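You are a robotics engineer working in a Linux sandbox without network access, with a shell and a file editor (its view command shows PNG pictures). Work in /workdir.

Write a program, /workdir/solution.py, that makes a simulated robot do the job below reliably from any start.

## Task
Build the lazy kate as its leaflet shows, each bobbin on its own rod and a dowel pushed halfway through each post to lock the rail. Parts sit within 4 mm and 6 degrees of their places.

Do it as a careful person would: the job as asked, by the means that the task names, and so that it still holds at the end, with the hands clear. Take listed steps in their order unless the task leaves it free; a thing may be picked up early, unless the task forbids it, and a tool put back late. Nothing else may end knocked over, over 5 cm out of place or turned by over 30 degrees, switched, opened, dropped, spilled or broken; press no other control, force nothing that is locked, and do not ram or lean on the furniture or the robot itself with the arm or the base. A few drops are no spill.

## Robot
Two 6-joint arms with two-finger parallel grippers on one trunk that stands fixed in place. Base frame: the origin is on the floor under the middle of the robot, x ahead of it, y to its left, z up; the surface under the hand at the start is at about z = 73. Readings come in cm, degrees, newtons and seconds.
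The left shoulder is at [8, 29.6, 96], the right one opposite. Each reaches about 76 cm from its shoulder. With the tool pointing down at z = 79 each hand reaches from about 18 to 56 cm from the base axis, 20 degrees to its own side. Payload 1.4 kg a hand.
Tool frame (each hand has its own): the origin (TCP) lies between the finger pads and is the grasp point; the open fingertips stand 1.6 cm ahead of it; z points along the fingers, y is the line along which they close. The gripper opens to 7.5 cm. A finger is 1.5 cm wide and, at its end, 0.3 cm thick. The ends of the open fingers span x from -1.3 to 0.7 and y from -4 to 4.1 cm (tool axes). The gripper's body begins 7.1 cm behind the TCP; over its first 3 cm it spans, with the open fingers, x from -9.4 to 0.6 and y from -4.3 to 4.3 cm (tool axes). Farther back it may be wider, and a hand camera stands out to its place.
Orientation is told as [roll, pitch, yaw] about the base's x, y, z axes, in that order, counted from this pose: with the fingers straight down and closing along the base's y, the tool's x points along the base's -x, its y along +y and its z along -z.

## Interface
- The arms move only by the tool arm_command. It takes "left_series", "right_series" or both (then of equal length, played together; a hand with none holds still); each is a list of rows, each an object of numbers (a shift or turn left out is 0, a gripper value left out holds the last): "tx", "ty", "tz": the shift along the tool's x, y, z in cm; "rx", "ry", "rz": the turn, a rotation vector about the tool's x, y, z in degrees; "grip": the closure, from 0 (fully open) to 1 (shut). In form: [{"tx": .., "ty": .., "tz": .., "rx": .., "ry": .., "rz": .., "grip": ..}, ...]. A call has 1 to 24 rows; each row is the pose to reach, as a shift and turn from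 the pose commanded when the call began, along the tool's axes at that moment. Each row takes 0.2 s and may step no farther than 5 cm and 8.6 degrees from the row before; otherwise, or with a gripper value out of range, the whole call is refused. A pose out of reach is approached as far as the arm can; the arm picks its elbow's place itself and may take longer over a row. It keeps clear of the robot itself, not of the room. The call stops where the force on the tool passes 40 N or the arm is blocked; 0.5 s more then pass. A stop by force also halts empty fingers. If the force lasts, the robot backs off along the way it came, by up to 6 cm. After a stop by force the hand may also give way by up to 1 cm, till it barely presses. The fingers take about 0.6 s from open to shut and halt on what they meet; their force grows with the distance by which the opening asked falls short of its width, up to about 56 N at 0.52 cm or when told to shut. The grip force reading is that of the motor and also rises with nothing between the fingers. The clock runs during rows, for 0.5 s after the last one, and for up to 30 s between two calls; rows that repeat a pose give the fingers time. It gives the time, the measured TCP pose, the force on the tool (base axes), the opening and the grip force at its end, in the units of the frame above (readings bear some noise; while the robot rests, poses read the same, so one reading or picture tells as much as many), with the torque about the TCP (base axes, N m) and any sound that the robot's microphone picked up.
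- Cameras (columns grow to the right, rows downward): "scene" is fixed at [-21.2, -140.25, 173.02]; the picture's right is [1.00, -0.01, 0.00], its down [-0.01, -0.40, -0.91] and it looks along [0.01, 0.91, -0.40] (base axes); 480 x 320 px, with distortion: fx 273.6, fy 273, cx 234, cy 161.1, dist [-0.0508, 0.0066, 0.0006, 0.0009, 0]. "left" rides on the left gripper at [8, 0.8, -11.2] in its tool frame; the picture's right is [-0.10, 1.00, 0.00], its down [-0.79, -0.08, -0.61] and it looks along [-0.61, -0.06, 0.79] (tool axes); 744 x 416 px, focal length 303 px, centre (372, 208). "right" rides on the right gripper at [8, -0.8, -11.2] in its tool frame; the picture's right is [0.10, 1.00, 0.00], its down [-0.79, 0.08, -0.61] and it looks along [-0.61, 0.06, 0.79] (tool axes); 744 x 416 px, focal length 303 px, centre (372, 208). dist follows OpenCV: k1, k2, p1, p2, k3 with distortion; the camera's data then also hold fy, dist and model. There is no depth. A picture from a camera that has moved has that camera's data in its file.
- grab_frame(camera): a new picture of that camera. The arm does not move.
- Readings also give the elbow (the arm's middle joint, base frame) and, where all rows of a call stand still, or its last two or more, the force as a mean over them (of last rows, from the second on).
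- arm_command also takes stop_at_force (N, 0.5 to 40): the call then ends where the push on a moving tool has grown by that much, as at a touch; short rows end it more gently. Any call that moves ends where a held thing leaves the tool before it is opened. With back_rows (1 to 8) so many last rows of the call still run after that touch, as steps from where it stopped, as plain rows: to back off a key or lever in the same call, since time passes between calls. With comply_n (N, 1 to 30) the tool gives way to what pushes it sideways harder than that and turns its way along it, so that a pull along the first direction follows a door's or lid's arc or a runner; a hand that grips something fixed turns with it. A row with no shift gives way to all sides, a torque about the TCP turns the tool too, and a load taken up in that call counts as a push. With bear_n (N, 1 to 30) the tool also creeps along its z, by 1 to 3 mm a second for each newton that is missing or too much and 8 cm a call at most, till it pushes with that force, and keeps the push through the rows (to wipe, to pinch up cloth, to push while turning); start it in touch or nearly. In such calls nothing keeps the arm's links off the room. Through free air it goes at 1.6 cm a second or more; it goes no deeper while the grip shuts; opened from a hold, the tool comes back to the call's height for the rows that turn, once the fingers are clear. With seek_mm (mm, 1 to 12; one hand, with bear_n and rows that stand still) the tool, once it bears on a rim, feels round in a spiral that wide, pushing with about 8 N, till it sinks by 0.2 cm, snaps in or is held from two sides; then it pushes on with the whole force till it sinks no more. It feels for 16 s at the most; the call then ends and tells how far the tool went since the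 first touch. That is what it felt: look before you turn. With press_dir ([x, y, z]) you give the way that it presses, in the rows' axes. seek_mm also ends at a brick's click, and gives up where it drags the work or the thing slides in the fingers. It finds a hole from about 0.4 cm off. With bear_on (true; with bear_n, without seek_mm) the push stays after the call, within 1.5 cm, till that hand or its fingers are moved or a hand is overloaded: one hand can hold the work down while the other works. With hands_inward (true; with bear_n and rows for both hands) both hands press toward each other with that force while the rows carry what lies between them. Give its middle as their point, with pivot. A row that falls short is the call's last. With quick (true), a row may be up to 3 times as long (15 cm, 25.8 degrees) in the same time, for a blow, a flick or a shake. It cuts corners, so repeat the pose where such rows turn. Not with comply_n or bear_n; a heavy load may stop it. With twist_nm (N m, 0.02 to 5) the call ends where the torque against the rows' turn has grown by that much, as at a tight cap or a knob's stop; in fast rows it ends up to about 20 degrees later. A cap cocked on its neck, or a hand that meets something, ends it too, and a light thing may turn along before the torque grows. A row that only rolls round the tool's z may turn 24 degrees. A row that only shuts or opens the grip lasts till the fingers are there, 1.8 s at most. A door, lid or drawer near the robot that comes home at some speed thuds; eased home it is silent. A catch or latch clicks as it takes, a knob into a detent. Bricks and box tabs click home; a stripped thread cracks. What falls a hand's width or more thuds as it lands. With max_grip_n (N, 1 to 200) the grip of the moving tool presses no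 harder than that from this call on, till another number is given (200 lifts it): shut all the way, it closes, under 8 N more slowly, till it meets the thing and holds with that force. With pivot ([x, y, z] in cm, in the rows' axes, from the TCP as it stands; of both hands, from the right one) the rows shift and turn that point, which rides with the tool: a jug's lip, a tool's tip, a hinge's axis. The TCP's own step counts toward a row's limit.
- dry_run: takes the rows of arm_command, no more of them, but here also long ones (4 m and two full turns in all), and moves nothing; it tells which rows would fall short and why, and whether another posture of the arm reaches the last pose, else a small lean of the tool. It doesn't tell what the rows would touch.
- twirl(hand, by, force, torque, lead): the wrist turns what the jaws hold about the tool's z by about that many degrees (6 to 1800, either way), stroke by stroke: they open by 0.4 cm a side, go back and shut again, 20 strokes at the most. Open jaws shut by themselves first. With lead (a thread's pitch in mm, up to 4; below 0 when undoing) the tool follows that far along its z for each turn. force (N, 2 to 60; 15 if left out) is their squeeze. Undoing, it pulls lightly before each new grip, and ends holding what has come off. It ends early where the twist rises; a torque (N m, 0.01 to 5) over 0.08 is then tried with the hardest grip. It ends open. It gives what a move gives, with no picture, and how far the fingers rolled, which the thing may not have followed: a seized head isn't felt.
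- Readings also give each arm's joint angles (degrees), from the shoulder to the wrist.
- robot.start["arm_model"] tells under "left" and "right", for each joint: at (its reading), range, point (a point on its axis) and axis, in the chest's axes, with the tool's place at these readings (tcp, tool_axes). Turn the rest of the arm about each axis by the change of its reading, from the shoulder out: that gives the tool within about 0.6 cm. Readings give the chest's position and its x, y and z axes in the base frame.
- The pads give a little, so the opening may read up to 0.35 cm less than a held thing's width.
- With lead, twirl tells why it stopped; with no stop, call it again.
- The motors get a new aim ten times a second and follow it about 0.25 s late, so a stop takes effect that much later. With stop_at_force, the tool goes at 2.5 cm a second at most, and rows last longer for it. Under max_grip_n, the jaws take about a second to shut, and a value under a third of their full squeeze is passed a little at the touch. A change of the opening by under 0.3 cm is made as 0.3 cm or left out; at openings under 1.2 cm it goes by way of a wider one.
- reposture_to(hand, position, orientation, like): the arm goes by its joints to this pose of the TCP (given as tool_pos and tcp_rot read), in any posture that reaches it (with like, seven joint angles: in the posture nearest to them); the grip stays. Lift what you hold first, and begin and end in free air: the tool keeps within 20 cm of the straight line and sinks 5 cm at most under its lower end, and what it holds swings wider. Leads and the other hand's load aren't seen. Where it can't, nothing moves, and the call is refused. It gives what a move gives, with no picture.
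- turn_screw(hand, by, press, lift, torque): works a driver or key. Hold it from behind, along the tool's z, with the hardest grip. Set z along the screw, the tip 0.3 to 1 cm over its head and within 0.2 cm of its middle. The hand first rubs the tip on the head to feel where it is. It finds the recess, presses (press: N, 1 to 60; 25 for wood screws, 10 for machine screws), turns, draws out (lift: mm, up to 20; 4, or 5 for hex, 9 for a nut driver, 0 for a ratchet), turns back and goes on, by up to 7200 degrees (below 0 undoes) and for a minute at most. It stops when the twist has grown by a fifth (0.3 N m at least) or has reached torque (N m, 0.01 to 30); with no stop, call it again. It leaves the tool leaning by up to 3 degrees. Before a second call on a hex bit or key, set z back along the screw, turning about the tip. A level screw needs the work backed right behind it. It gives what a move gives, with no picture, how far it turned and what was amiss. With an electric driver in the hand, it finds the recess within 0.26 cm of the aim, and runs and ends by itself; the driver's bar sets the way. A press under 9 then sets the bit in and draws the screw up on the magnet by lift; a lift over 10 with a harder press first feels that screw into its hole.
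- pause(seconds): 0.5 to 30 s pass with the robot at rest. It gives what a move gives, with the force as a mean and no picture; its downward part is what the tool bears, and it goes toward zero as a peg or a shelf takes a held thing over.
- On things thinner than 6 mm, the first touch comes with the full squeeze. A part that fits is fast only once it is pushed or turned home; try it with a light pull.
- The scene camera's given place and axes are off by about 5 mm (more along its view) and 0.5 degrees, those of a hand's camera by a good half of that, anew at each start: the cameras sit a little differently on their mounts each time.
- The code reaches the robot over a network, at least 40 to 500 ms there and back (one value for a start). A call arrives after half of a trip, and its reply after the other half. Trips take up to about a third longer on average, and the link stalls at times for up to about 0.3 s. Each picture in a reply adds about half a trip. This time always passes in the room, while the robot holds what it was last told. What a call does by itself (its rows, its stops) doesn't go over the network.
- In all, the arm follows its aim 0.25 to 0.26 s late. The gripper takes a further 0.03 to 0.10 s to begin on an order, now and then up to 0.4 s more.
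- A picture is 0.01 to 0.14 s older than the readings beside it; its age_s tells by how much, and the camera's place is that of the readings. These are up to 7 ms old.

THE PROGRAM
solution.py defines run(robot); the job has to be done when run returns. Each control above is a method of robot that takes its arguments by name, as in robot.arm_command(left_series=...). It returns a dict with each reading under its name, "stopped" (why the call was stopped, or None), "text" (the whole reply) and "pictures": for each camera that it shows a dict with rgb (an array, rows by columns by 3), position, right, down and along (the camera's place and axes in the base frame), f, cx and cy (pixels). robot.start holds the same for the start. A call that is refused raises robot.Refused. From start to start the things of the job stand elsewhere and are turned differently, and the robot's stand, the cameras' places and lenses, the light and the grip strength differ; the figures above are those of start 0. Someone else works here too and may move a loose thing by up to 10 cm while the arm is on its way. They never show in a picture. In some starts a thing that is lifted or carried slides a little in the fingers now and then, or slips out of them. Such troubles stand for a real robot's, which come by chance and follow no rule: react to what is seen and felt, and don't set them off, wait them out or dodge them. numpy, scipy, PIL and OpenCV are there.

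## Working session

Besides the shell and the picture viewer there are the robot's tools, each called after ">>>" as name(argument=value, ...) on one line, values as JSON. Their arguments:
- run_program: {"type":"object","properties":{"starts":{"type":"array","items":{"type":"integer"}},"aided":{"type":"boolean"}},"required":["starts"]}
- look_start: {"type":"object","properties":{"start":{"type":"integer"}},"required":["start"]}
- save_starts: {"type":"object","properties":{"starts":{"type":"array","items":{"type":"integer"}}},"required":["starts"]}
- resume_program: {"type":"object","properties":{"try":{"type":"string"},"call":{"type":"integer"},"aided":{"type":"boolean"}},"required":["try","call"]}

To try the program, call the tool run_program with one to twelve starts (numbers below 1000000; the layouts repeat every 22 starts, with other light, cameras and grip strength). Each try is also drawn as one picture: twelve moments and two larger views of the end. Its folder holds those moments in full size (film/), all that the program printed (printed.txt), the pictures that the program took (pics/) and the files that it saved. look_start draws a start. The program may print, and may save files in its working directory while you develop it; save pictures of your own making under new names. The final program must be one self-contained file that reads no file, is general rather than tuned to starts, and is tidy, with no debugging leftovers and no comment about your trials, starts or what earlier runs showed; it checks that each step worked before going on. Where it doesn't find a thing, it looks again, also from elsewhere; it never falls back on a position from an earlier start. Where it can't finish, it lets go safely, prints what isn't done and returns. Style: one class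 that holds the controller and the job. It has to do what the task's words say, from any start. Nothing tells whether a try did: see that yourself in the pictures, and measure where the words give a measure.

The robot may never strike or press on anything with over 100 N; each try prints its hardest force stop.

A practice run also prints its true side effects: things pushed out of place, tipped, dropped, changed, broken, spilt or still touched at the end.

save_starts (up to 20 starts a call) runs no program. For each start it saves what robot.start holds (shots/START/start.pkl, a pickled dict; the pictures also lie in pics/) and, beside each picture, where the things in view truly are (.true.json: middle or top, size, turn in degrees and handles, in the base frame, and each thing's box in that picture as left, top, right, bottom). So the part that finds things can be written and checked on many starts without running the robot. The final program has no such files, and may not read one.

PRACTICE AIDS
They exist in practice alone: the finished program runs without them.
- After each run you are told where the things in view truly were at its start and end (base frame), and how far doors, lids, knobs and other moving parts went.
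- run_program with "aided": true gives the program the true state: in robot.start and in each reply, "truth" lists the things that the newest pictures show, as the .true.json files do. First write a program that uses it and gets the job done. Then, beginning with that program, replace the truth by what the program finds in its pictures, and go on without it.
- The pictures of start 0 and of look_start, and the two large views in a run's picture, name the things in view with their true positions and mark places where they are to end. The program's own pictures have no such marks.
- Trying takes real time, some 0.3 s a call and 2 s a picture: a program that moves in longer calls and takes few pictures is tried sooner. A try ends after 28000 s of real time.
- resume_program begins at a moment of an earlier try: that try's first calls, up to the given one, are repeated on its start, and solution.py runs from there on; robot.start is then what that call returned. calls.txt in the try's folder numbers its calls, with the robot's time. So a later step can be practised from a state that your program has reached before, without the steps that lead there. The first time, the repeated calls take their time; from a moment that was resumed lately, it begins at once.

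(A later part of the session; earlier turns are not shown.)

```bash
cd /workdir && cat src/i_job.py
```

```text
    # ------------------------------------------------------------ joining

    def watch(self, arm, part, tools):
        """Puts the other hand's camera where it sees the joint from the side while this arm goes through some poses."""
        joints, way, mouths = joints_for(arm, np.array(tools)), part.seat[:3, 2], meeting_points(part, part.depth)
        rises = (0.1, 1, 3) if part.hosts[0] is self.base or part.through else (0.3, 2, -2, -4, -6)
        place = self.vantage(self.other(arm), [mouth + way * rise for mouth in mouths for rise in rises], (22, 26, 31, 36),
                             crossing(way, mouths.mean(0) - (tools[0] @ arm.camera)[:3, 3]),
                             [part] + without(part.hosts, [self.base]), arm_balls(arm, joints, arm.gap + 1).reshape(-1, 4),
                             arm_balls(arm, joints, arm.gap + 1, load_balls(arm)).reshape(-1, 4))
        if place:
            self.travel(place.arm, place.tool)

    def sight_hosts(self, part, views, steady=False):
        """Corrects the poses of a part's hosts. steady tells that nothing has touched them since they were surveyed."""
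        for host in part.hosts:
            if host is self.base:
                self.sight(host, views)
                continue
            if steady:
                fit = self.fit_resting(host, views, host.frame, host.frame, host.doubt + wobble(host.middle, 0.01, 0.1))
                self.note('steady', host.name, round(fit.share, 2), fit.count, twist_between(host.frame, fit.frame, carry(host.frame, host.length * Z)))
                if verdict(host, fit):
                    host.frame = fit.frame
                if verdict(host, fit) is not False:
                    continue
            self.sight(host, views, wobble(host.middle, 0.05, (2.5, 2.5, 0.5)))

    def survey(self, part):
        """Views a part's hosts from more and more sides, until it is sure where their mouths are."""
        for arm in self.arms:
            if arm.part:
                self.park(arm)
        for host in part.hosts:
            host.doubt = host.spread
        points = [carry(host.frame, share * host.length * Z) for host in part.hosts for share in (0.45, 0.75, 1)]
        views = [self.look(arm) for arm in self.arms]
        while True:
            self.sight_hosts(part, views)
            doubt = mouth_doubt(part)
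            self.note('SURVEY', len(views), doubt, self.truth(part.hosts[0]))
            if np.linalg.norm(doubt) < 0.035 or len(views) > 5:
                return
            view = self.view_of(points, (20, 25, 31), crossing(part.seat[:3, 2], doubt), part.hosts)
            if view is None:
                return
            views.append(view)

    def observe(self, arm, jolt=1.0, steady=False):
        """Updates the held part and its hosts by both cameras."""
        views = [self.look(arm), self.look(self.other(arm))]
        self.track_held(arm, views, jolt)
        self.sight_hosts(arm.part, views, steady)
        self.note('OFF', vars(misfit(arm.part)), self.truth(arm.part), '| host', self.truth(arm.part.hosts[0]), 'doubt', mouth_doubt(arm.part))

    def enter(self, arm, part, aim, stir):
        """Lines the held part up with its hosts and starts it in, circling by stir."""
        way, in_base = -part.seat[:3, 2], part.hosts[0] is self.base
        for attempt in range(3 if in_base or part.through else 1):
            self.approach(arm, aim(part.depth + 1.8), way, stop_at_force=15)
            self.observe(arm, 1.0, not attempt)
            for _ in range(5):
                self.approach(arm, aim(part.depth + 0.55), way, stop_at_force=15)
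                self.observe(arm, 0.2, not attempt)
                error = cross(aim(part.depth + 0.55)[:3, 3] - arm.tool[:3, 3], way)
                self.note('ERR', error)
                if np.linalg.norm(error) < 0.12:
                    break
            self.approach(arm, aim(part.depth), way, 1.0, stir, stop_at_force=12)
            self.observe(arm)
            if in_base and not is_entered(part):
                self.bear(arm, way, 12, seek_mm=4)
                self.observe(arm)
            if is_entered(part):
                return
        self.slide(arm, shifted(arm.tool, -3 * way))
        raise RuntimeError(f'the {part.name} does not go in')

    def push_home(self, arm, part, aim, drop):
        """Slides the held part on to where it is let go."""
        way = -part.seat[:3, 2]
        for attempt in range(5):
            if attempt % 2 and not drop:
                self.bear(arm, way, 6 + 7 * attempt)
            else:
                self.slide(arm, aim(drop or -0.15), 0.6 if part.depth > 5 else 0.3, 0.2 * (attempt > 1), stop_at_force=12)
            self.observe(arm)
            short = misfit(part).height - drop
            if short < (1.0 if drop else 0.17) or host_lean(part) > 4.5:
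                return

    def push_through(self, arm, part, plan):
        """Slides the held part on through its host. It is straightened first and kept circling, so that it does not jam."""
        seat = aim_for(part, 0)
        for attempt in range(5):
            for height, stir in ((misfit(part).height, 0.0), (plan.drop, 0.12 + 0.03 * attempt)):
                self.slide(arm, seat @ pose(height * Z) @ plan.twin @ inverse(arm.hold), 0.3, stir, stop_at_force=12)
                self.observe(arm)
                if host_lean(part) < 1.5:
                    seat = aim_for(part, 0)
            if abs(misfit(part).height - plan.drop) < (0.5 if plan.drop else 0.19) and host_lean(part) < 2:
                return

    def sight_seated(self, part, views):
        """Looks for a part all along its way in, but first where it was let go and on its seat. Gives the best fit."""
        last, way = part.frame, part.seat[:3, 2]
        along = np.outer(np.r_[way, 0, 0, 0], np.r_[way, 0, 0, 0])
        spread = wobble(part.seat[:3, :3] @ part.middle, 0.1, 1.5) + spread_of(0.12, 1) + 0.2 * along
        fits = []
        for frame in (last, aim_for(part, 0)):
            part.frame = frame
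            start = scan_body(views, part, self.scene, carry(frame, part.middle), spread_of(0.25, 2) + 0.8 * along)
            fits.append(self.fit_resting(part, views, frame if start is None else start, frame, spread))
        best = max(fits, key=support_of)
        part.frame = best.frame
        frames = [shifted(best.frame, way * (height - misfit(part).height))
                  for height in np.arange(-2.4 * part.through, part.depth, 0.6)]
        other = max((self.fit_resting(part, views, frame, frame, spread) for frame in frames), key=support_of)
        self.note('seated', part.name, [(round(fit.share, 2), fit.count, round(float(way @ (fit.frame - part.seat)[:3, 3]), 2)) for fit in fits + [other]])
        if support_of(other) > 1.15 * support_of(best) + 3:
            best = other
        part.found = bool(verdict(part, best))
        part.frame = part.rest = best.frame if part.found else last
        part.spread, part.doubt = spread, best.spread
        return best

    def confirm(self, part):
        """Finds out where a part that was let go has come to rest, from more sides if need be. Tells whether it is home."""
        views, way, shun = [self.look(arm) for arm in self.arms], part.seat[:3, 2], []
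        while not is_clear(part, self.sight_seated(part, views)) or way @ part.doubt[:3, :3] @ way > 0.15 ** 2:
            shun += [unit(part.seat[:3, 3] - view.frame[:3, 3]) for view in views]
            view = self.view_of(extremes(part), (22, 27, 33), novelty(shun), [part]) if len(shun) < 6 else None
            if view is None:
                break
            views = views * part.found + [view]
        self.sight_hosts(part, views)
        self.note('CONFIRM', part.name, part.found, vars(misfit(part)), self.truth(part), 'axial %.2f' % np.sqrt(way @ part.doubt[:3, :3] @ way))
        return part.found and is_home(part)

    def join(self, part, plan, stir):
        """Puts the held part on its seat, or as near as this grip allows, and lets go. Tells whether it is home."""
        arm = plan.arm

        def aim(height):
            return aim_for(part, height) @ plan.twin @ inverse(arm.hold)

        top = misfit(part).height if is_entered(part) else part.depth + 2.5
        tools = [aim(height) for height in np.linspace(top, plan.drop, 4)]
        self.make_way(arm, tools, arm.gap + 1)
        if not is_entered(part):
            self.travel(arm, tools[0])
        self.watch(arm, part, tools + [tools[-1] @ pose((0, 0, -5))])
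        if not is_entered(part):
            self.enter(arm, part, aim, stir)
        if part.through:
            self.push_through(arm, part, plan)
        else:
            self.push_home(arm, part, aim, plan.drop)
        self.let_go(arm)
        part.loose = False
        if plan.drop and not part.through:
            part.frame = aim_for(part, 0) @ plan.twin
        return self.confirm(part)

    # ------------------------------------------------------------ the job

    def install(self, part):
        """Brings a part home, from wherever it is now."""
        trouble = RuntimeError(f'the {part.name} does not sit right')
        for attempt in range(14):
            try:
                self.search()
                if not is_entered(part) and part.hosts[0] is not self.base:
                    self.survey(part)
                home = is_home(part) and all(arm.part is not part for arm in self.arms)
                if home or self.join(part, self.fetch(part), 0.2 * (part.through or attempt > 1)):
                    settle(part)
                    return
            except RuntimeError as error:
                trouble = error
                self.note('TROUBLE', error)
        raise trouble

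    def leave(self):
        """Sets down what is still held and takes both hands away."""
        for arm in self.arms:
            for attempt in range(4):
                try:
                    if arm.part and (is_entered(arm.part) or attempt > 2):
                        self.let_go(arm)
                    elif arm.part:
                        self.set_down(arm.part, self.plan_detour(arm.part, aimless=True))
                except RuntimeError as error:
                    print(f'Could not set the part down: {error}.')
        for arm in 2 * sorted(self.arms, key=lambda arm: -arm.tool[2, 3]):
            try:
                self.park(arm)
            except RuntimeError as error:
                print(f'Could not park: {error}.')

    def build(self):
        """Follows the leaflet step by step, and then checks the parts that a hand may have brushed since."""
        try:
            if self.unknown:
                self.find_kit()
            for part in self.parts:
                if not part.seated:
                    self.note('STEP', part.name, self.save(part))
                    self.install(part)
            self.note('STEP', 'inspection', self.save(part))
            for part in self.parts[-5:-1]:
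                if self.confirm(part):
                    settle(part)
                else:
                    part.seated = False
                    self.install(part)
            print('The lazy kate is built.')
        except RuntimeError as error:
            print(f'Stopped because {error}. Not fitted:', ', '.join(part.name for part in self.parts if not part.seated))
        finally:
            self.leave()
```

```bash
cd /workdir && cat src/f_ctrl.py
```

```text
class LazyKate:
    """The controller and the job. A step that does not work raises RuntimeError and is tried again."""

    def __init__(self, robot):
        self.robot = robot
        self.random = np.random.default_rng(0)
        self.left, self.right = self.arms = [make_arm(robot.start, side) for side in ('left', 'right')]
        for arm in self.arms:
            arm.foot = pose(-np.array(KIT_GUESS))
            locate(arm)
        self.board, self.table, self.leaflet = body('board', BOARD), body('table', TABLE), body('leaflet', LEAFLET)
        self.base = SimpleNamespace(name='base', solids=BASE, colour='pine', middle=1.2 * Z, frame=np.eye(4), rest=np.eye(4),
                                    seat=np.eye(4), spread=IN_FENCE, doubt=IN_FENCE)
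        self.steps = list_steps(self.base)
        self.parts = [part for step in self.steps for part in step]
        self.unknown = [body('unknown things', [block('room', (0, 0, 8), (70, 150, 18))])]

    @property
    def scene(self):
        return [self.board, self.base, self.table, self.leaflet] + [part for part in self.parts if part.found]

    @property
    def missing(self):
        return [part for part in self.parts if not part.found]

    def other(self, arm):
        return self.right if arm is self.left else self.left

    # ------------------------------------------------------------ moving

    def command(self, arm, rows, **options):
        """Sends rows to one arm and takes in the readings. Gives the reason of a stop, if any."""
        try:
            reply = self.robot.arm_command(**{arm.side + '_series': rows}, **options)
        except self.robot.Refused as refusal:
            raise RuntimeError(f'a move was refused: {refusal}') from refusal
        for each in self.arms:
            each.gap = reply[each.side + '_finger_gap']
            follow(each, read_pose(reply, each.side))
        self.trace(arm, rows, options, reply)
        for each in self.arms:
            if each.part and not grips_width(each, each.width):
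                part, each.part = each.part, None
                part.found = False
                raise RuntimeError(f'the {part.name} slipped from the {each.side} hand')
        return reply['stopped']

    def play(self, arm, postures, rest=1, **options):
        """Runs through true postures, one a row, or more rows where a step is too long for one."""
        aims = [reading_for(arm, joints) for joints in postures]
        aims += aims[-1:] * rest
        for _ in range(12):
            rows, at = [], arm.read
            while aims and len(rows) < 24:
                twist = twist_between(at, aims[0], at[:3, 3])
                count = int(max(np.linalg.norm(twist[:3]) / 4.5, np.linalg.norm(twist[3:]) / 8)) + 1
                at = aims.pop(0) if count == 1 else twisted(at, twist / count, at[:3, 3])
                step = inverse(arm.read) @ at
                rows.append(dict(zip(('tx', 'ty', 'tz', 'rx', 'ry', 'rz'), np.r_[step[:3, 3], turn_of(step)].tolist())))
            stopped = self.command(arm, rows, **options)
            if stopped or not aims:
                return stopped
        return 'the way is too long'

    def slide(self, arm, tool, step=0.6, stir=0.0, **options):
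        """Moves the tool in a straight line, or circling round that line by stir."""
        start = arm.tool
        twist = twist_between(start, tool, start[:3, 3])
        count = max(int(np.ceil(max(np.linalg.norm(twist[:3]), np.linalg.norm(twist[3:]) / 2.5) / step)), 22 if stir else 1)
        shifts = stirring(count, stir, unit(twist[:3]))
        tools = [shifted(twisted(start, twist * (k + 1) / count, start[:3, 3]), shifts[k]) for k in range(count)]
        return self.play(arm, joints_for(arm, np.array(tools)), **options)

    def approach(self, arm, tool, way, beyond=0.0, stir=0.0, **options):
        """Backs off and comes up to a pose along a way: the joints' friction then leaves the same error each time."""
        marks = [-1.0, -1.5, -1.4, -1.1, -0.85, -0.6, -0.4, -0.2, 0.0]
        shifts = [way * mark for mark in marks]
        if stir:
            shifts += [way * 0.2, *(np.linspace(0.4, beyond - 0.15, 30)[:, None] * way + stirring(30, stir, way)), way * beyond]
        else:
            shifts += [way * mark for mark in np.linspace(0, beyond, int(beyond / 0.2) + 1)[1:]]
        return self.play(arm, joints_for(arm, np.array([shifted(tool, shift) for shift in shifts])), rest=0, **options)

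    def bear(self, arm, way, force, **options):
        """Pushes along a way with a force."""
        return self.command(arm, [{}] * 6, bear_n=force, press_dir=(way @ arm.tool[:3, :3]).tolist(), **options)

    def set_gap(self, arm, gap, force=200):
        if abs(gap - arm.gap) > 0.2:
            self.command(arm, [{'grip': float(np.clip(1 - gap / FULL_GAP, 0, 1))}], max_grip_n=force)

    def room_for(self, arm, joints, gap, skip=(), load=None):
        """For each posture, the clearance of an arm, and of a load, from the things."""
        things = without(self.scene, [*skip, arm.part]) + self.unknown + [body('trunk', TRUNK, arm.foot)]
        return clearance(arm_balls(arm, joints, gap, load), things)

    def waypoints(self, arm, ends, count):
        """Postures that may lead from one to another: backed off, raised, and a number at random between the two."""
        tools = tool_at(arm, ends)
        lifts = np.array([(0, -a, -b, a + b - c, 0, 0) for a, b, c in ((8, 0, 0), (18, 0, 8), (30, -8, 15))])
        raised = ends[:, None] + lifts
        near = [shifted(tool @ pose((0, 0, -back)), rise * Z) for tool in tools for back in (0, 4, 9) for rise in (0, 4, 8, 14)]
        joints = np.vstack([*raised, raised.mean(0), joints_for(arm, np.array(near))])
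        if count:
            between = tool_at(arm, ends[0] + self.random.uniform(-0.1, 1.1, (count, 1)) * (ends[1] - ends[0]))
            between[:, :3, 3] += self.random.uniform((-14, -8, 0), (8, 8, 18), (count, 3))
            joints = np.vstack([joints, joints_for(arm, between)]) + self.random.normal(0, 5, (len(joints) + count, 6))
        return joints[(joint_room(arm.linkage, joints) > 5) & (tool_at(arm, joints)[:, 2, 3] < 42)]

    def find_route(self, arm, goal):
        """Postures on a free way to a goal, or None. Passing near things or low between the loose parts counts as a risk."""
        load, ends, others = load_balls(arm), np.array([arm.joints, goal]), own_balls(self.other(arm))

        def measure(joints):
            balls = arm_balls(arm, joints, arm.gap, load)
            room = np.minimum(self.room_for(arm, joints, arm.gap, load=load), ball_clearance(balls, others) - 2.5)
            return room, lowest(balls), tool_at(arm, joints)[:, :3, 3]

        end_room, end_height, end_places = measure(ends)

        def risk(joints):
            room, height, places = measure(joints)
            away = places[:, None] - end_places
            gained = (room[:, None] - end_room + 0.3) / (0.2 * np.linalg.norm(away, axis=-1) + 0.01)
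            leeway = np.maximum(gained.max(1), (room - 1) / 1.5)
            climb = (end_height - 4 + 0.8 * np.linalg.norm(away[..., :2], axis=-1)).min(1)
            low = height < np.minimum(climb, LOOSE_HEIGHT)
            return np.where(leeway > 0.1, 80 * np.maximum(1 - leeway, 0) ** 2 + 50 * low, np.inf)

        nodes, known, path = ends, {}, None
        for count, bearable in ((0, 12), (30, 30), (60, 60), (120, np.inf)):
            nodes = np.vstack([nodes, self.waypoints(arm, ends, count)])
            risks = risk(nodes)
            nodes, risks = nodes[np.isfinite(risks)], risks[np.isfinite(risks)]
            path, worst = cheapest_path(nodes, risks, risk, known)
            if worst < bearable:
                break
        self.note('route', arm.side, count, round(worst, 1), path and len(path))
        return nodes[path] if path else None

    def paced(self, arm, route):
        """A route as postures one row apart, which lie closer together where it is tight."""
        postures = []
        for start, end in zip(route, route[1:]):
            fine = np.linspace(start, end, int(np.linalg.norm((end - start) * JOINT_LEVERS) / 0.5) + 2)
            tools = tool_at(arm, fine)
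            room = self.room_for(arm, fine[::4], arm.gap, load=load_balls(arm)).repeat(4)[:len(fine) - 1]
            shifts = np.linalg.norm(np.diff(tools[:, :3, 3], axis=0), axis=1)
            turns = np.degrees(np.linalg.norm(np.diff(tools[:, :3, :3], axis=0), axis=(1, 2)) / np.sqrt(2))
            rows = np.r_[0, np.cumsum(np.maximum(shifts, turns / 1.8) / np.clip(0.8 + 0.55 * room, 1.0, 3.6))]
            marks = np.linspace(0, rows[-1], int(rows[-1]) + 2)[1:]
            postures += [start + (end - start) * share for share in np.interp(marks, rows, np.linspace(0, 1, len(rows)))]
        return postures

    def travel(self, arm, tool, may_park=True):
        """Takes the tool to a pose by a free way, if need be after parking the other arm."""
        goal = joints_for(arm, tool)
        if np.abs(goal - arm.joints).max() < 0.2:
            return
        route = self.find_route(arm, goal)
        if route is None and may_park and not self.other(arm).part:
            self.park(self.other(arm))
            route = self.find_route(arm, goal)
        if route is None:
            raise RuntimeError(f'there is no free way for the {arm.side} arm')
        stopped = self.play(arm, self.paced(arm, route), rest=2)
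        if stopped or np.linalg.norm(arm.tool[:3, 3] - tool[:3, 3]) > 2.5:
            raise RuntimeError(f'the {arm.side} arm did not arrive: {stopped}')

    def park(self, arm):
        side = 1 if arm is self.left else -1
        home = arm.foot @ pose((28, 34 * side, 102), tool_axes(15, -10 * side))
        if np.linalg.norm(arm.tool[:3, 3] - home[:3, 3]) > 2:
            self.travel(arm, home, may_park=False)

    def make_way(self, arm, tools, gap):
        """Parks the other arm if it stands near some poses of this one."""
        balls = arm_balls(arm, joints_for(arm, np.array(tools)), gap, load_balls(arm))
        if ball_clearance(balls, own_balls(self.other(arm))).min() < 5:
            self.park(self.other(arm))
```

```bash
cd /workdir && cat src/g_see.py
```

```text
    # ------------------------------------------------------------ looking

    def snap(self, arm):
        """A picture from a hand's camera, with the fingers and the other arm masked."""
        view = make_view(self.robot.grab_frame(camera=arm.side)['pictures'][arm.side])
        follow(arm, view.frame @ inverse(arm.read_camera))
        view.arm, view.frame = arm, arm.tool @ arm.camera
        hide_fingers(view, arm.tool, arm.gap)
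        other = self.other(arm)
        hide_balls(view, arm_balls(other, other.joints, other.gap))
        return view

    def look(self, arm):
        """Takes a picture and corrects the arm's errors by the base and the stands in it."""
        view = self.snap(arm)
        self.anchor(arm, view)
        return view

    def anchor(self, arm, view):
        guess = view.frame = arm.tool @ arm.camera
        slopes = error_slopes(arm, guess[:3, 3])
        prior = 3 * slopes @ arm.spread @ slopes.T + spread_of(0.1, 0.3)
        search = np.clip(8 * np.sqrt(prior[3:, 3:].trace()), 8, 45)
        fit = fit_camera(view, [self.board, self.base], self.scene, prior, search)
        anchored = fit.share > 0.6 and fit.share * fit.count > 30
        twist = twist_between(guess, view.frame, guess[:3, 3])
        self.note('anchor', arm.side, round(fit.share, 2), fit.count, twist)
        if anchored:
            absorb(arm, slopes, twist, prior, fit.spread)
        else:
            view.frame = guess
        return anchored

    def vantage(self, arm, points, distances, merit, skip=(), blockers=None, avoid=None):
        """A free tool pose from which the camera shows some points well, and if it can the base too, with its score.

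        merit rates the lines of sight; things in skip are seen through; blockers are balls that hide the points,
        and avoid those that the arm keeps away from; both are the other arm if left out.
        """
        points = np.atleast_2d(points).astype(float)
        target = points.mean(0)
        axes = np.array([tool_axes(tilt, heading) for tilt in (-10, 5, 20, 35, 50, 65) for heading in range(-120, 121, 15)])
        spots = np.array([carry(arm.camera, unit(np.array([side, -0.3, 1])) * distance)
                          for side in (-0.45, 0, 0.45) for distance in distances])
        tools = np.tile(np.eye(4), (len(axes) * len(spots), 1, 1))
        tools[:, :3, :3] = axes.repeat(len(spots), 0)
        tools[:, :3, 3] = target - (spots @ axes.transpose(0, 2, 1)).reshape(-1, 3)
        tools = np.concatenate([arm.tool[None], tools])
        joints = joints_for(arm, tools)
        slack = joint_room(arm.linkage, joints)
        tools, joints, slack = tools[slack > 6], joints[slack > 6], slack[slack > 6]
        cameras = tools @ arm.camera
        eyes = cameras[:, :3, 3]

        def framed(places):
            local = (places - eyes[:, None]) @ cameras[:, :3, :3]
            across, down = np.abs(local[..., 0]) / local[..., 2], local[..., 1] / local[..., 2]
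            between = across < (arm.gap / 2 - 0.9) / 14
            return (local[..., 2] > 0) & (across < 1.1) & (down > -0.63) & ((down < -0.17) | between & (down < 0.25))

        seen = framed(points)
        blockers = own_balls(self.other(arm)) if blockers is None else blockers
        avoid = blockers if avoid is None else avoid
        for k, point in enumerate(points):
            rays, lengths = unit(eyes - point), np.linalg.norm(eyes - point, axis=1)
            along = np.clip(rays @ (blockers[:, :3] - point).T, 0, lengths[:, None])
            beside = np.linalg.norm(blockers[:, :3] - point, axis=1) ** 2 + along * (along - 2 * rays @ (blockers[:, :3] - point).T)
            seen[:, k] &= np.all(beside > (blockers[:, 3] + 0.3) ** 2, axis=1)
            seen[:, k] &= cast(without(self.scene, skip), point, rays)[0] > lengths
        corners = np.array([(x, y, BASE_TOP) for x in (-5.6, 5.6) for y in (-15.5, -5, 5, 15.5)])
        score = (10 * seen.mean(1) + 3 * np.sqrt(framed(corners).mean(1)) + np.minimum(slack, 15) / 15
                 - np.linalg.norm(eyes - target, axis=1) / 8 - np.linalg.norm((joints - arm.joints) * JOINT_LEVERS, axis=1) / 60)
        score += merit(unit(target - eyes)) - np.linalg.norm(carry(arm.foot, arm.linkage.foot) - target) / 15
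        for batch in np.array_split(np.argsort(-score), len(score) // 40 + 1):
            balls = arm_balls(arm, joints[batch], arm.gap)
            good = (self.room_for(arm, joints[batch], arm.gap) > 2.5) & (ball_clearance(balls, avoid) > 5.5)
            good &= seen[batch].any(1) & (lowest(balls) > LOOSE_HEIGHT + 1)
            if good.any():
                best = batch[np.argmax(good)]
                return SimpleNamespace(arm=arm, tool=tools[best], score=score[best])
        return None

    def view_of(self, points, distances, merit, skip=()):
        """A view of some points by the free hand that can show them best. None if neither can."""
        places = [self.vantage(arm, points, distances, merit, skip) for arm in self.arms if not arm.part]
        best = max(filter(None, places), key=lambda place: place.score, default=None)
        if best is None:
            return None
        self.travel(best.arm, best.tool)
        return self.look(best.arm)

    def find_kit(self):
        """Finds where each camera sits on its hand and where the kit lies."""
        for arm in self.arms:
            self.set_gap(arm, FULL_GAP)
        for arm, side in zip(self.arms, (1, -1)):
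            self.travel(arm, pose((-17, 24 * side, 27), tool_axes(5, -25 * side)))
        for arm, side in zip(self.arms, (1, -1)):
            for x, y, z, tilt, heading in ((-17, 24, 27, 5, -25), (-20, 20, 31, 12, -10), (-14, 28, 30, 0, -45)):
                self.travel(arm, pose((x, y * side, z), tool_axes(tilt, heading * side)))
                if self.find_base(arm):
                    break
            else:
                raise RuntimeError(f'the {arm.side} camera did not find the base')
        self.unknown = []

    def find_base(self, arm):
        view = self.snap(arm)
        mount = fit_mount([view, make_view(self.robot.start['pictures'][arm.side])], [arm.gap] * 2, arm.read_camera)
        arm.camera = arm.camera if mount is None else mount
        self.note('mount', arm.side, mount is not None, twist_between(arm.read_camera, arm.camera, arm.camera[:3, 3]))
        guess = view.frame = arm.tool @ arm.camera
        hide_fingers(view, arm.tool, arm.gap)
        best = (0.5, None)
        for shift in sorted(((x, y, 0) for x in range(-12, 13, 4) for y in range(-24, 25, 4)), key=np.linalg.norm):
            view.frame = shifted(guess, shift)
            fit = fit_camera(view, [self.board, self.base], self.scene, spread_of(3, 3), 25)
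            best = max(best, (fit.share * (fit.count > 150), view.frame), key=lambda pair: pair[0])
            if best[0] > 0.68:
                break
        self.note('kit', best[0], shift)
        if best[1] is None:
            return False
        shift = BASE_TOP * Z - carry(guess @ inverse(best[1]), BASE_TOP * Z)
        for each in self.arms if arm is self.left else [arm]:
            each.foot = shifted(each.foot, shift * (1, 1, 0))
            locate(each)
        return self.anchor(arm, view)

    def fit_resting(self, part, views, frame, rest, spread):
        slopes = error_slopes(views[0].arm, carry(frame, part.middle))
        prior = spread + 0.3 * slopes @ views[0].arm.spread @ slopes.T + spread_of(0.005, 0.02)
        return fit_body(views, part, self.scene, frame, rest, prior)

    def sight(self, part, views, spread=None):
        """Corrects the pose of a part that no hand holds. Tells whether it is there, or None if the views can't tell.

        With a spread, it is first looked for that far around.
        """
        frame = None if spread is None else scan_body(views, part, self.scene, carry(part.frame, part.middle), spread)
        fit = self.fit_resting(part, views, part.frame if frame is None else frame, part.rest,
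                               part.spread if spread is None else part.spread + 0.25 * spread)
        there = verdict(part, fit)
        self.note('sight', part.name, there, round(fit.share, 2), fit.count, twist_between(part.rest, fit.frame, carry(part.rest, part.middle)), 'scan' if frame is not None else '')
        if there:
            part.frame, part.doubt = fit.frame, fit.spread
        return there

    def sight_held(self, arm, view):
        """Corrects the pose of the part in a hand by that hand's own view or by the other's."""
        part = arm.part
        guess, centre = part.frame, carry(part.frame, part.middle)
        slopes = error_slopes(arm, centre, float(view.arm is not arm), 1.0)
        prior = 2 * slopes @ arm.spread @ slopes.T + spread_of(0.03, 0.1)
        fit = fit_body([view], part, self.scene, guess, guess, prior)
        there = verdict(part, fit)
        self.note('held', 'own' if view.arm is arm else 'witness', part.name, there, round(fit.share, 2), fit.count, twist_between(guess, fit.frame, centre))
        if there:
            absorb(arm, slopes, twist_between(guess, fit.frame, centre), prior, fit.spread)
        return there

    def track_held(self, arm, views, jolt=1.0):
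        """Finds how the part lies in the fingers now. jolt tells how much it may have slid since it was last seen."""
        part, to_kit = arm.part, np.kron(np.eye(2), arm.tool[:3, :3])
        arm.spread[HOLD, HOLD] += jolt ** 2 * hold_spread(0.12, 1.5)

        def support(frame):
            slopes = error_slopes(arm, carry(frame, part.middle), 0.0, 1.0)
            fit = fit_body(views, part, self.scene, frame, frame, slopes @ arm.spread @ slopes.T + spread_of(0.06, 0.3))
            return support_of(fit), fit

        best, fit = support(part.frame)
        for shift, angle in ((0.6, 6), (1.0, 20), (2.0, 12), (0.6, 40)):
            frame = scan_body(views, part, self.scene, arm.tool[:3, 3], to_kit @ hold_spread(shift, angle) @ to_kit.T)
            score, trial = (0.0, None) if frame is None else support(frame)
            if score > max(best, 0) * 1.25 + 6 and verdict(part, trial):
                self.note('SLID', twist_between(arm.hold, inverse(arm.tool) @ trial.frame, np.zeros(3)), round(best), round(score))
                best, fit = score, trial
                set_hold(arm, fit.frame, 0.3, 3)
            if is_clear(part, fit):
                break
        return True in [self.sight_held(arm, view) for view in views]

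    def detect(self, part, view):
        """Looks for a part where it last was and anywhere else in a view. Tells whether it was seen whole and well."""
        if is_entered(part) and verdict(part, self.sight_seated(part, [view])):
            return True
        best, part.found, well = 0.0, False, False
        for guess in [part.rest] + guess_poses(view, part, self.scene, [self.board, self.base, self.table])[:7]:
            fit = self.fit_resting(part, [view], guess, guess, LYING)
            if not is_clear(part, fit):
                trial = SimpleNamespace(**{**vars(part), 'frame': guess})
                start = scan_body([view], trial, self.scene, carry(guess, part.middle), LYING)
                fit = fit if start is None else max(fit, self.fit_resting(part, [view], start, guess, LYING), key=support_of)
            twist = twist_between(guess, fit.frame, carry(guess, part.middle))
            score = fit.count * (fit.share - (0.3 if part.colour == 'steel' else 0.6)) - 1.5 * np.linalg.norm(twist[3:5])
            self.note('detect', part.name, round(fit.share, 2), fit.count, round(score, 1), carry(fit.frame, part.middle), twist[3:])
            if verdict(part, fit) and score > best:
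                best, part.frame, part.spread, part.found, part.loose = score, fit.frame, LYING, True, True
                part.rest = twisted(guess, twist * (1, 1, 0, 0, 0, 1), carry(guess, part.middle))
                well = fit.share > 0.8 and fit.count > 45
        return well and shows(view, extremes(part), without(self.scene, [part])).all()

    def look_closer(self, part):
        """Views a part that was only glimpsed from nearer by, until it is seen well or proves not to be there."""
        shun = []
        while part.found and len(shun) < 2:
            view = self.view_of(extremes(part), (21, 28, 37), novelty(shun), [part])
            if view is None or self.detect(part, view):
                return
            shun.append(unit(carry(part.frame, part.middle) - view.frame[:3, 3]))

    def search(self):
        """Looks over the table, from ever new places, until each missing part is found and has been seen whole."""
        spots = np.array([(x, y, 1.5) for x in range(-18, 23, 4) for y in range(-60, 47, 4)])
        spots[:, 2] += BASE_TOP * np.all(np.abs(spots[:, :2]) < BASE[0].half[:2] + 1, axis=1)
        looks, eyes = np.zeros(len(spots)), []
        while self.missing:
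            if len(eyes) > 24:
                raise RuntimeError(f'the {self.missing[0].name} was not found')
            last = carry(self.missing[0].frame, self.missing[0].middle)
            cost = np.linalg.norm((spots - last)[:, :2], axis=1) + 35 * looks
            first = spots[np.argmin(cost)]
            near = (np.linalg.norm(spots - first, axis=1) < 16) & (cost < cost.min() + 20)
            view = self.view_of(spots[near], (30, 37, 44), novelty([unit(first - eye) for eye in eyes[-5:]]))
            looks += 0.4 * near
            eyes.append(first + 30 * Z if view is None else view.frame[:3, 3])
            if view is None:
                continue
            looks += 0.8 * shows(view, spots, self.scene)
            for part in [part for part in self.missing if not self.detect(part, view)]:
                self.look_closer(part)
```

```bash
cd /workdir && cat src/e_parts.py
```

```text
# ---------------------------------------------------------------- the loose parts

def corners_of(solid):
    """Points whose hull is a solid."""
    angles = np.radians(np.arange(0, 360, 22.5))
    ring = np.column_stack([np.cos(angles), np.sin(angles)]) if solid.kind == 'cylinder' else [(1, 1), (1, -1), (-1, -1), (-1, 1)]
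    return carry(solid.frame, np.array([(x, y, z) for x, y in ring for z in (-1, 1)]) * solid.half)


def grips_at(spots, depths, tilts, sides):
    """Grips as (tool pose in the part's frame, width, merit).

    spots: (y, z, merit); depths: (how far the spot lies ahead of the TCP, merit);
    tilts of the tool from the part's z: (degrees, merit); sides: (heading, width).
    """
    return [(pose((0, y, z), tool_axes(tilt, heading)) @ pose((0, 0, -ahead)), width, bonus + firmness + liking)
            for y, z, bonus in spots for ahead, firmness in depths for tilt, liking in tilts for heading, width in sides]


def grip_table(grips, margin=0.2, slack=5.0):
    """Grips as arrays, with the room in cm and in degrees of a joint that they must leave."""
    poses, widths, merits = map(np.array, zip(*grips))
    return SimpleNamespace(poses=poses, widths=widths, merits=merits, margin=margin, slack=slack)


def traits(solids, grips, ups, depth, turns=24, flips=False, force=200, lift=3.0, drops=(0.0,), lean=1.0, through=False):
    """What sets one kind of part apart.

    ups: which of its axes may point up when it lies loose; depth: how far it slides from its host's mouth to its seat;
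    turns, flips: it looks the same after so many turns about its z, and end for end; force: the grip it is held with;
    lift: what clears its stand; drops: how far short of its seat the hand may let go; lean: its play when seated;
    through: it has no stop and does not fall home, but stays where it is pushed.
    """
    size = np.ptp(np.vstack([corners_of(solid) for solid in solids]), axis=0)
    length = size[2]
    twins = [pose(axes=turn((0, 0, 360 * k / turns))) for k in range(turns)]
    twins += [twin @ pose((0, 0, length), FLIP) for twin in twins if flips]
    grips = [grip for grip in grips if clearance(place_balls(grip[0], HAND_BALLS), [body('', solids)]) > 0.4]
    return dict(solids=solids, colour=max(solids, key=lambda solid: solid.half.prod()).colour, length=length,
                span=size.max(), middle=length / 2 * Z, twins=np.array(twins), round=turns > 2, ups=ups, depth=depth,
                force=force, lift=lift, drops=drops, lean=lean, through=through, grips=grip_table(grips))


UPRIGHT = [(30, 0), (40, 0), (50, 0), (60, -0.3), (70, -0.8), (80, -1.5)]
KINDS = {
    'post': traits(POST, grips_at([(0, 9, 0), (0, 10.5, 0), (0, 12, -0.3)], [(0, 0), (0.8, -1)], UPRIGHT,
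                                  [(0, 2.8), (90, 2.4)]), [X, Y], 1.8, turns=2),
    'rod': traits(ROD, grips_at([(0, 7, 0.3), (0, 8.5, 0), (0, 10, -0.3)], [(0, 0), (1.4, -2)], UPRIGHT, [(0, 0.8)]),
                  [X], 1.9, flips=True, lift=4.2, lean=2.0),
    'washer': traits(WASHER, grips_at([(0, 0.25, 0)], [(1.0, 0), (1.5, -1.5)],
                                      [(0, -1), (15, 0), (25, 0), (35, 0), (45, 0), (55, -1)], [(0, 4.1)]),
                     [Z], 13.1, flips=True, force=20, drops=(3, 4, 5, 6, 7, 8.5)),
    'rail': traits(RAIL, grips_at([(y, 0.6, -abs(y) / 4) for y in (-7, -3.5, 0, 3.5, 7)], [(1.0, 0), (1.3, -0.5)],
                                  [(tilt, 0) for tilt in (0, 15, 30, 45)], [(90, 3.0)]),
                   [Z, *unit(np.array([Z + 0.27 * X, Z - 0.27 * X]))], 3.4, turns=2, flips=True),
    'dowel': traits(DOWEL, grips_at([(0, 3.6, 0), (0, 4.6, -0.5), (0, 5.6, -0.5)], [(0.9, 0), (1.4, -1.5)],
                                    [(-tilt, 0) for tilt in (45, 55, 65, 75, 90)], [(0, 0.7)]),
                    [X], 3.9, flips=True, drops=(0.0, 2.0, 2.3), lean=2.5, through=True),
    'guide': traits(GUIDE, grips_at([(0, 4.5, 0), (0, 5.5, 0)], [(0, 0), (1.2, -1.5)], [(15, 0)] + UPRIGHT,
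                                    [(0, 1.8), (90, 1.4)]), [X, Y], 1.5, turns=2),
    'peg': traits(PEG, grips_at([(0, 3.7, 0)], [(0.3, 0), (0.9, -1)], [(0, 0), (15, 0)] + UPRIGHT + [(100, -2), (120, -2),
                                                                                                  (150, -2)], [(0, 2.2)]),
                  [Z, X, -Z], 1.6),
    **{f'{colour} bobbin': traits(bobbin_shape(colour),
                                  grips_at([(0, 9.75, 0)], [(0, 0), (0.9, -1.5)], [(tilt, 0) for tilt in range(25, 86, 10)],
                                           [(0, 5.5)])
                                  + grips_at([(0, 5, -2)], [(0, 0)], [(tilt, 0) for tilt in (90, 105, 120, 135)], [(0, 4.8)]),
                                  [Z, X], 12.6, flips=True, force=40, drops=(0.1, 0.5, 1.0, 2.0))
       for colour in ('red', 'yellow', 'blue')},
}
IN_STAND = spread_of((0.15, 0.15, 0.03), (0.7, 0.7, 2))
IN_FENCE = spread_of((0.1, 0.1, 0.01), (0.05, 0.05, 0.4))
LYING = spread_of((1, 1, 0.2), (2, 2, 10))
SHIFTED = spread_of((0.5, 0.5, 0.1), (1, 1, 3))


def make_part(name, stand, seat, hosts, loose=False):
    """A part with the pose that it should start in, the one that it must end in, and what it is joined to there.

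    frame and doubt tell where it was last seen; rest and spread where it can be, given what it rests on.
    A loose part has no sure place and has to be found first. failures lists the grips that did not work,
    and alarms counts how often it seemed to be gone while a hand went for its neighbour.
    """
    return SimpleNamespace(name=name, frame=stand, rest=stand, spread=IN_STAND, doubt=IN_STAND, seat=seat, hosts=hosts,
                           loose=loose, found=not loose, seated=False, failures=[], alarms=0, **KINDS[name])


def list_steps(base):
    """The leaflet's steps, each as its parts in the order in which they are easiest to reach."""
    def row(y, z):
        return pose((ROW_X, y, z))

    rod_places = (-ROD_Y, 0, ROD_Y)
    posts = [make_part('post', pose((*stand, 0.2)), row(y, 0.6), [base]) for stand, y in zip(POST_STANDS, (-POST_Y, POST_Y))]
    rods = [make_part('rod', pose((*stand, 0)), row(y, 0.5), [base]) for stand, y in zip(ROD_STANDS, rod_places)]
    washers = [make_part('washer', pose((*stand, 0.8)), row(y, BASE_TOP), [rod])
               for stand, y, rod in zip(WASHER_STANDS, rod_places, rods)]
    bobbins = [make_part(f'{colour} bobbin', pose((5, -30, 0)), row(rod_places[k], 2.9), [rods[k]], loose=True)
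               for colour, k in (('yellow', 1), ('blue', 0), ('red', 2))]
    rail = make_part('rail', pose((*RAIL_STAND, 0.8)), row(0, 13.6), posts, loose=True)
    dowels = [make_part('dowel', pose((x + 3.2, y, 1.53), turn((0, -90, 0))),
                        post.seat @ pose((3.2, 0, CROSS_HOLE), turn((0, -90, 0))), [post])
              for (x, y), post in zip(DOWEL_STANDS, posts)]
    peg = make_part('peg', pose((*PEG_STAND, 0)), pose((*PEG_HOLE, 0.8)), [base], loose=True)
    guide = make_part('guide', pose((*GUIDE_STAND, 0.2)), pose((*GUIDE_HOLE, 0.9)), [base])
    return [posts, rods, washers, bobbins, [rail], dowels, [peg, guide]]


def meeting_points(part, height):
    """Where a part's foot, that far short of its seat, meets each of its hosts if they stand as drawn."""
    places = np.array([host.seat[:3, 3] for host in part.hosts])
    return carry(part.seat, height * Z) + places - places.mean(0)


def mouth_doubt(part):
    """How unsure it is where a part's hosts stand, as a vector across its way in."""
    doubts = []
    for host, mouth in zip(part.hosts, meeting_points(part, part.depth)):
        lever = mouth - carry(host.frame, host.middle)
        slopes = part.seat[:3, :2].T @ np.hstack([np.eye(3), np.radians(cross(np.eye(3), lever)).T])
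        squares, ways = np.linalg.eigh(slopes @ host.doubt @ slopes.T)
        doubts.append(part.seat[:3, :2] @ ways[:, 1] * np.sqrt(squares[1]))
    return max(doubts, key=np.linalg.norm)


def aim_for(part, height):
    """The pose of a part that far short of its seat, shifted and turned along with its hosts."""
    drawn = meeting_points(part, height)
    actual = np.array([carry(host.frame @ inverse(host.seat), point) for host, point in zip(part.hosts, drawn)])
    skew = np.degrees(cross(unit(drawn[-1] - drawn[0]), unit(actual[-1] - actual[0])))
    return pose(actual.mean(0), turn(skew * Z) @ part.seat[:3, :3])


def misfit(part):
    """How far a part is short of its seat, how far beside its way there, and by what angle it is askew."""
    height = carry(inverse(aim_for(part, 0)) @ part.frame, part.middle)[2] - part.middle[2]
    aim = aim_for(part, np.clip(height, 0, part.depth))
    offset = carry(inverse(aim) @ part.frame, part.middle) - part.middle
    relative = (inverse(aim) @ part.frame @ part.twins)[:, :3, :3]
    cosine = relative[:, 2, 2] if part.round else (np.trace(relative, axis1=1, axis2=2) - 1) / 2
    return SimpleNamespace(height=np.clip(height, 0, part.depth) + offset[2], aside=np.hypot(*offset[:2]),
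                           angle=np.degrees(np.arccos(np.clip(cosine.max(), -1, 1))))


def is_entered(part):
    off = misfit(part)
    return -3 < off.height < part.depth - 0.45 and off.aside < 1.2 and off.angle < 15


def is_home(part):
    off = misfit(part)
    return (-0.27 if part.through else -0.5) < off.height < 0.27 and off.aside < 0.3 + 0.03 * part.length and off.angle < 5.5


def nearest_twin(part, frame, target):
    """The number of the twin that turns a pose of a part most nearly into another."""
    return np.argmax(np.trace((inverse(target) @ frame @ part.twins)[:, :3, :3], axis1=1, axis2=2))


def host_lean(part):
    return max(angle_between(host.frame[:3, 2], Z) for host in part.hosts)


def settle(part):
    """From now on a part is taken to rest on its seat, with the lean that its fit allows."""
    frame = part.frame @ part.twins[nearest_twin(part, part.frame, part.seat)]
    part.frame, part.rest = shifted(frame, (0, 0, carry(part.seat - frame, part.middle)[2])), part.seat
    part.spread = wobble(part.seat[:3, :3] @ (part.middle - Z), (0.06, 0.06, 0.01), (part.lean, part.lean, 1.0))
    part.seated = True


def pinched(tool, frame, grip):
    """The pose of a part, meant to be held by a grip, once the closing fingers have centred it."""
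    hold = inverse(tool) @ frame
    off = twist_between(inverse(grip), hold, np.zeros(3))
    return tool @ twisted(inverse(grip), off * (1, 0, 1, 0, 1, 0), np.zeros(3))


def verdict(part, fit):
    """Whether a fit shows a part to be there; None where too little of it is in view. Steel mirrors what is near it."""
    if fit.count < 16:
        return None
    return bool(fit.share > (0.35 if part.colour == 'steel' else 0.52))


def is_clear(part, fit):
    """Whether a fit leaves no doubt."""
    return verdict(part, fit) and fit.share > (0.45 if part.colour == 'steel' else 0.7)


def support_of(fit):
    return fit.count * (fit.share - 0.3)


def novelty(shun):
    """A merit of lines of sight: steep, and along none of some others."""
    return lambda rays: -sum(3 * np.exp(-(np.linalg.norm(rays - ray, axis=1) / 0.3) ** 2) for ray in shun) - 2 * rays[:, 2]


def crossing(way, other):
    """A merit of lines of sight: square to another one, when both are seen along a way."""
    return lambda rays: 5 * np.linalg.norm(cross(unit(cross(rays, way)), unit(cross(other, way))), axis=1)


def extremes(part):
    """Points at a part's middle and near its ends."""
    solid = max(part.solids, key=lambda solid: solid.half.prod())
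    reach = np.array([0, solid.half[1], part.length / 2]) - 0.2
    return carry(part.frame, part.middle + np.array([(0, 0, 0), (0, 1, 1), (0, -1, 1), (0, 1, -1), (0, -1, -1)]) * reach)


def shows(view, points, scene):
    """Which points a view shows from near enough, with nothing before them."""
    eye = view.frame[:3, 3]
    (pixels, depth), distance = project(view, points), np.linalg.norm(points - eye, axis=1)
    return in_sight(view, pixels, 6) & (depth > 0) & (distance < 52) & (cast(scene, eye, unit(points - eye))[0] > distance - 1)


def resting_poses(part, up, step):
    """The poses of a part that lies with one of its axes up on a level surface at z = 0, its middle over the origin."""
    corners = np.vstack([corners_of(solid) for solid in part.solids]) - part.middle
    axes = Rotation.align_vectors([Z], [up])[0].as_matrix()
    span = 1 if part.round and abs(up[2]) == 1 else 180 if up[2] or part.twins[-1, 2, 2] < 0 else 360
    return [pose((0, 0, -(corners @ up).min()), turn((0, 0, yaw)) @ axes) @ pose(-part.middle) for yaw in range(0, span, step)]


def level_under(place, bodies):
    """The height of the surface under a place."""
    return 30 - cast(bodies, np.array([place[0], place[1], 30.0]), -Z[None])[0][0]


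def colour_gains(view, scene, colour):
    """For every second pixel, from -1 to 1: does it look more like a colour than like what the scene has there?

    Also tells which of these pixels lie before the leaflet, whose drawings have the same colours.
    """
    tones, hidden = view.tone[::2, ::2], view.hidden[::2, ::2]
    pixels = 2 * np.indices(hidden.shape)[::-1].reshape(2, -1).T
    expected = cast(scene, view.frame[:3, 3], rays_of(view, pixels))[1].reshape(tones.shape)
    on_mat, on_paper, in_room, alike = (np.all(expected == TONES[name], -1) for name in ('mat', 'paper', 'room', colour))
    plain = ~hidden & ~on_paper & ~in_room
    if plain.sum() < 500:
        return np.zeros(hidden.shape, np.float32), on_paper
    light = np.median((tones - expected)[plain & on_mat if (plain & on_mat).sum() > 500 else plain], 0)
    shades = [tone(np.minimum(np.multiply(COLOURS[colour], shade * np.exp(2 * light[0])), 255)) + light * (0, 1, 1)
              for shade in (0.75, 1.0, 1.3, 1.65)]
    unlike_scene, unlike_room, *unlike_shades = (np.linalg.norm((tones - other) * (0.8, 1, 1), axis=-1)
                                                 for other in [expected + light, TONES['room'] + light] + shades)
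    unlike_rest = np.minimum(unlike_scene, np.where(on_mat, 0.55, np.minimum(unlike_room, 0.55)))
    gains = np.clip((unlike_rest - np.min(unlike_shades, 0) - 0.03) / 0.2, -1, 1)
    border = cv2.morphologyEx(expected, cv2.MORPH_GRADIENT, np.ones((3, 3))).max(-1) > 0
    return np.where(~hidden & ~in_room & ~alike & ~border, gains, 0).astype(np.float32), on_paper


def match_silhouette(view, part, frame, gains, reach):
    """Slides a part's silhouette over the gains. Gives the best sum and the pixel where its middle then lies."""
    eye = carry(inverse(frame), view.frame[:3, 3])
    solids = sorted((solid for solid in part.solids if solid.colour != 'hole'),
                    key=lambda solid: -np.linalg.norm(solid.frame[:3, 3] - eye))
    hulls = [np.clip(project(view, carry(frame, corners_of(solid)))[0] / 2, -150, 500) for solid in solids]
    low, high = np.floor(np.vstack(hulls).min(0)).astype(int), np.ceil(np.vstack(hulls).max(0)).astype(int)
    mask = np.zeros((high - low + 1)[::-1], np.float32)
    for solid, hull in zip(solids, hulls):
        cv2.fillConvexPoly(mask, cv2.convexHull(((hull - low) * 8).astype(np.int32)), float(solid.colour == part.colour),
                           shift=3)
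    window = cv2.warpAffine(gains, np.column_stack([np.eye(2), reach - low]), tuple((high - low + 1 + 2 * reach).tolist()))
    sums = cv2.matchTemplate(window, mask, cv2.TM_CCORR)
    sums *= 1 - 0.05 * (((np.indices(sums.shape) - reach) / reach) ** 2).sum(0)
    _, best, _, shift = cv2.minMaxLoc(sums)
    return best, project(view, carry(frame, part.middle))[0] + 2 * (np.array(shift) - reach)


def guess_poses(view, part, scene, ground):
    """Resting poses of a part that would explain the patches of its colour in a view, the likeliest first."""
    (gains, on_paper), eye = colour_gains(view, scene, part.colour), view.frame[:3, 3]

    def laid(resting, pixel):
        ray, middle, level = rays_of(view, pixel), carry(resting, part.middle), 0.0
        for _ in range(2):
            place = eye + ray * (level + middle[2] - eye[2]) / min(ray[2], -0.15)
            level = np.clip(level_under(place, ground), -0.9, BASE_TOP)
        return shifted(resting, (place[0], place[1], level))

    _, _, boxes, centres = cv2.connectedComponentsWithStats(((gains > 0.3) & ~on_paper).astype(np.uint8))
    guesses = []
    for box, centre in sorted(zip(boxes[1:], 2 * centres[1:]), key=lambda blob: -blob[0][4])[:6]:
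        slope = -rays_of(view, centre)[2]
        size = part.span * view.focal * slope / eye[2] / 2
        if box[4] < 12 or slope < 0.3 or not 0.1 * size < box[2:4].max() < 3 * size:
            continue
        for up in part.ups:
            rated = [(*match_silhouette(view, part, laid(resting, centre), gains, 6 + int(size / 2)), resting)
                     for resting in resting_poses(part, up, 10)]
            for _, pixel, resting in sorted(rated, key=lambda entry: -entry[0])[:2]:
                score, pixel = match_silhouette(view, part, laid(resting, pixel), gains, 5)
                guesses.append((score, laid(resting, pixel)))
    return [frame for score, frame in sorted(guesses, key=lambda guess: -guess[0]) if score > 8]
```

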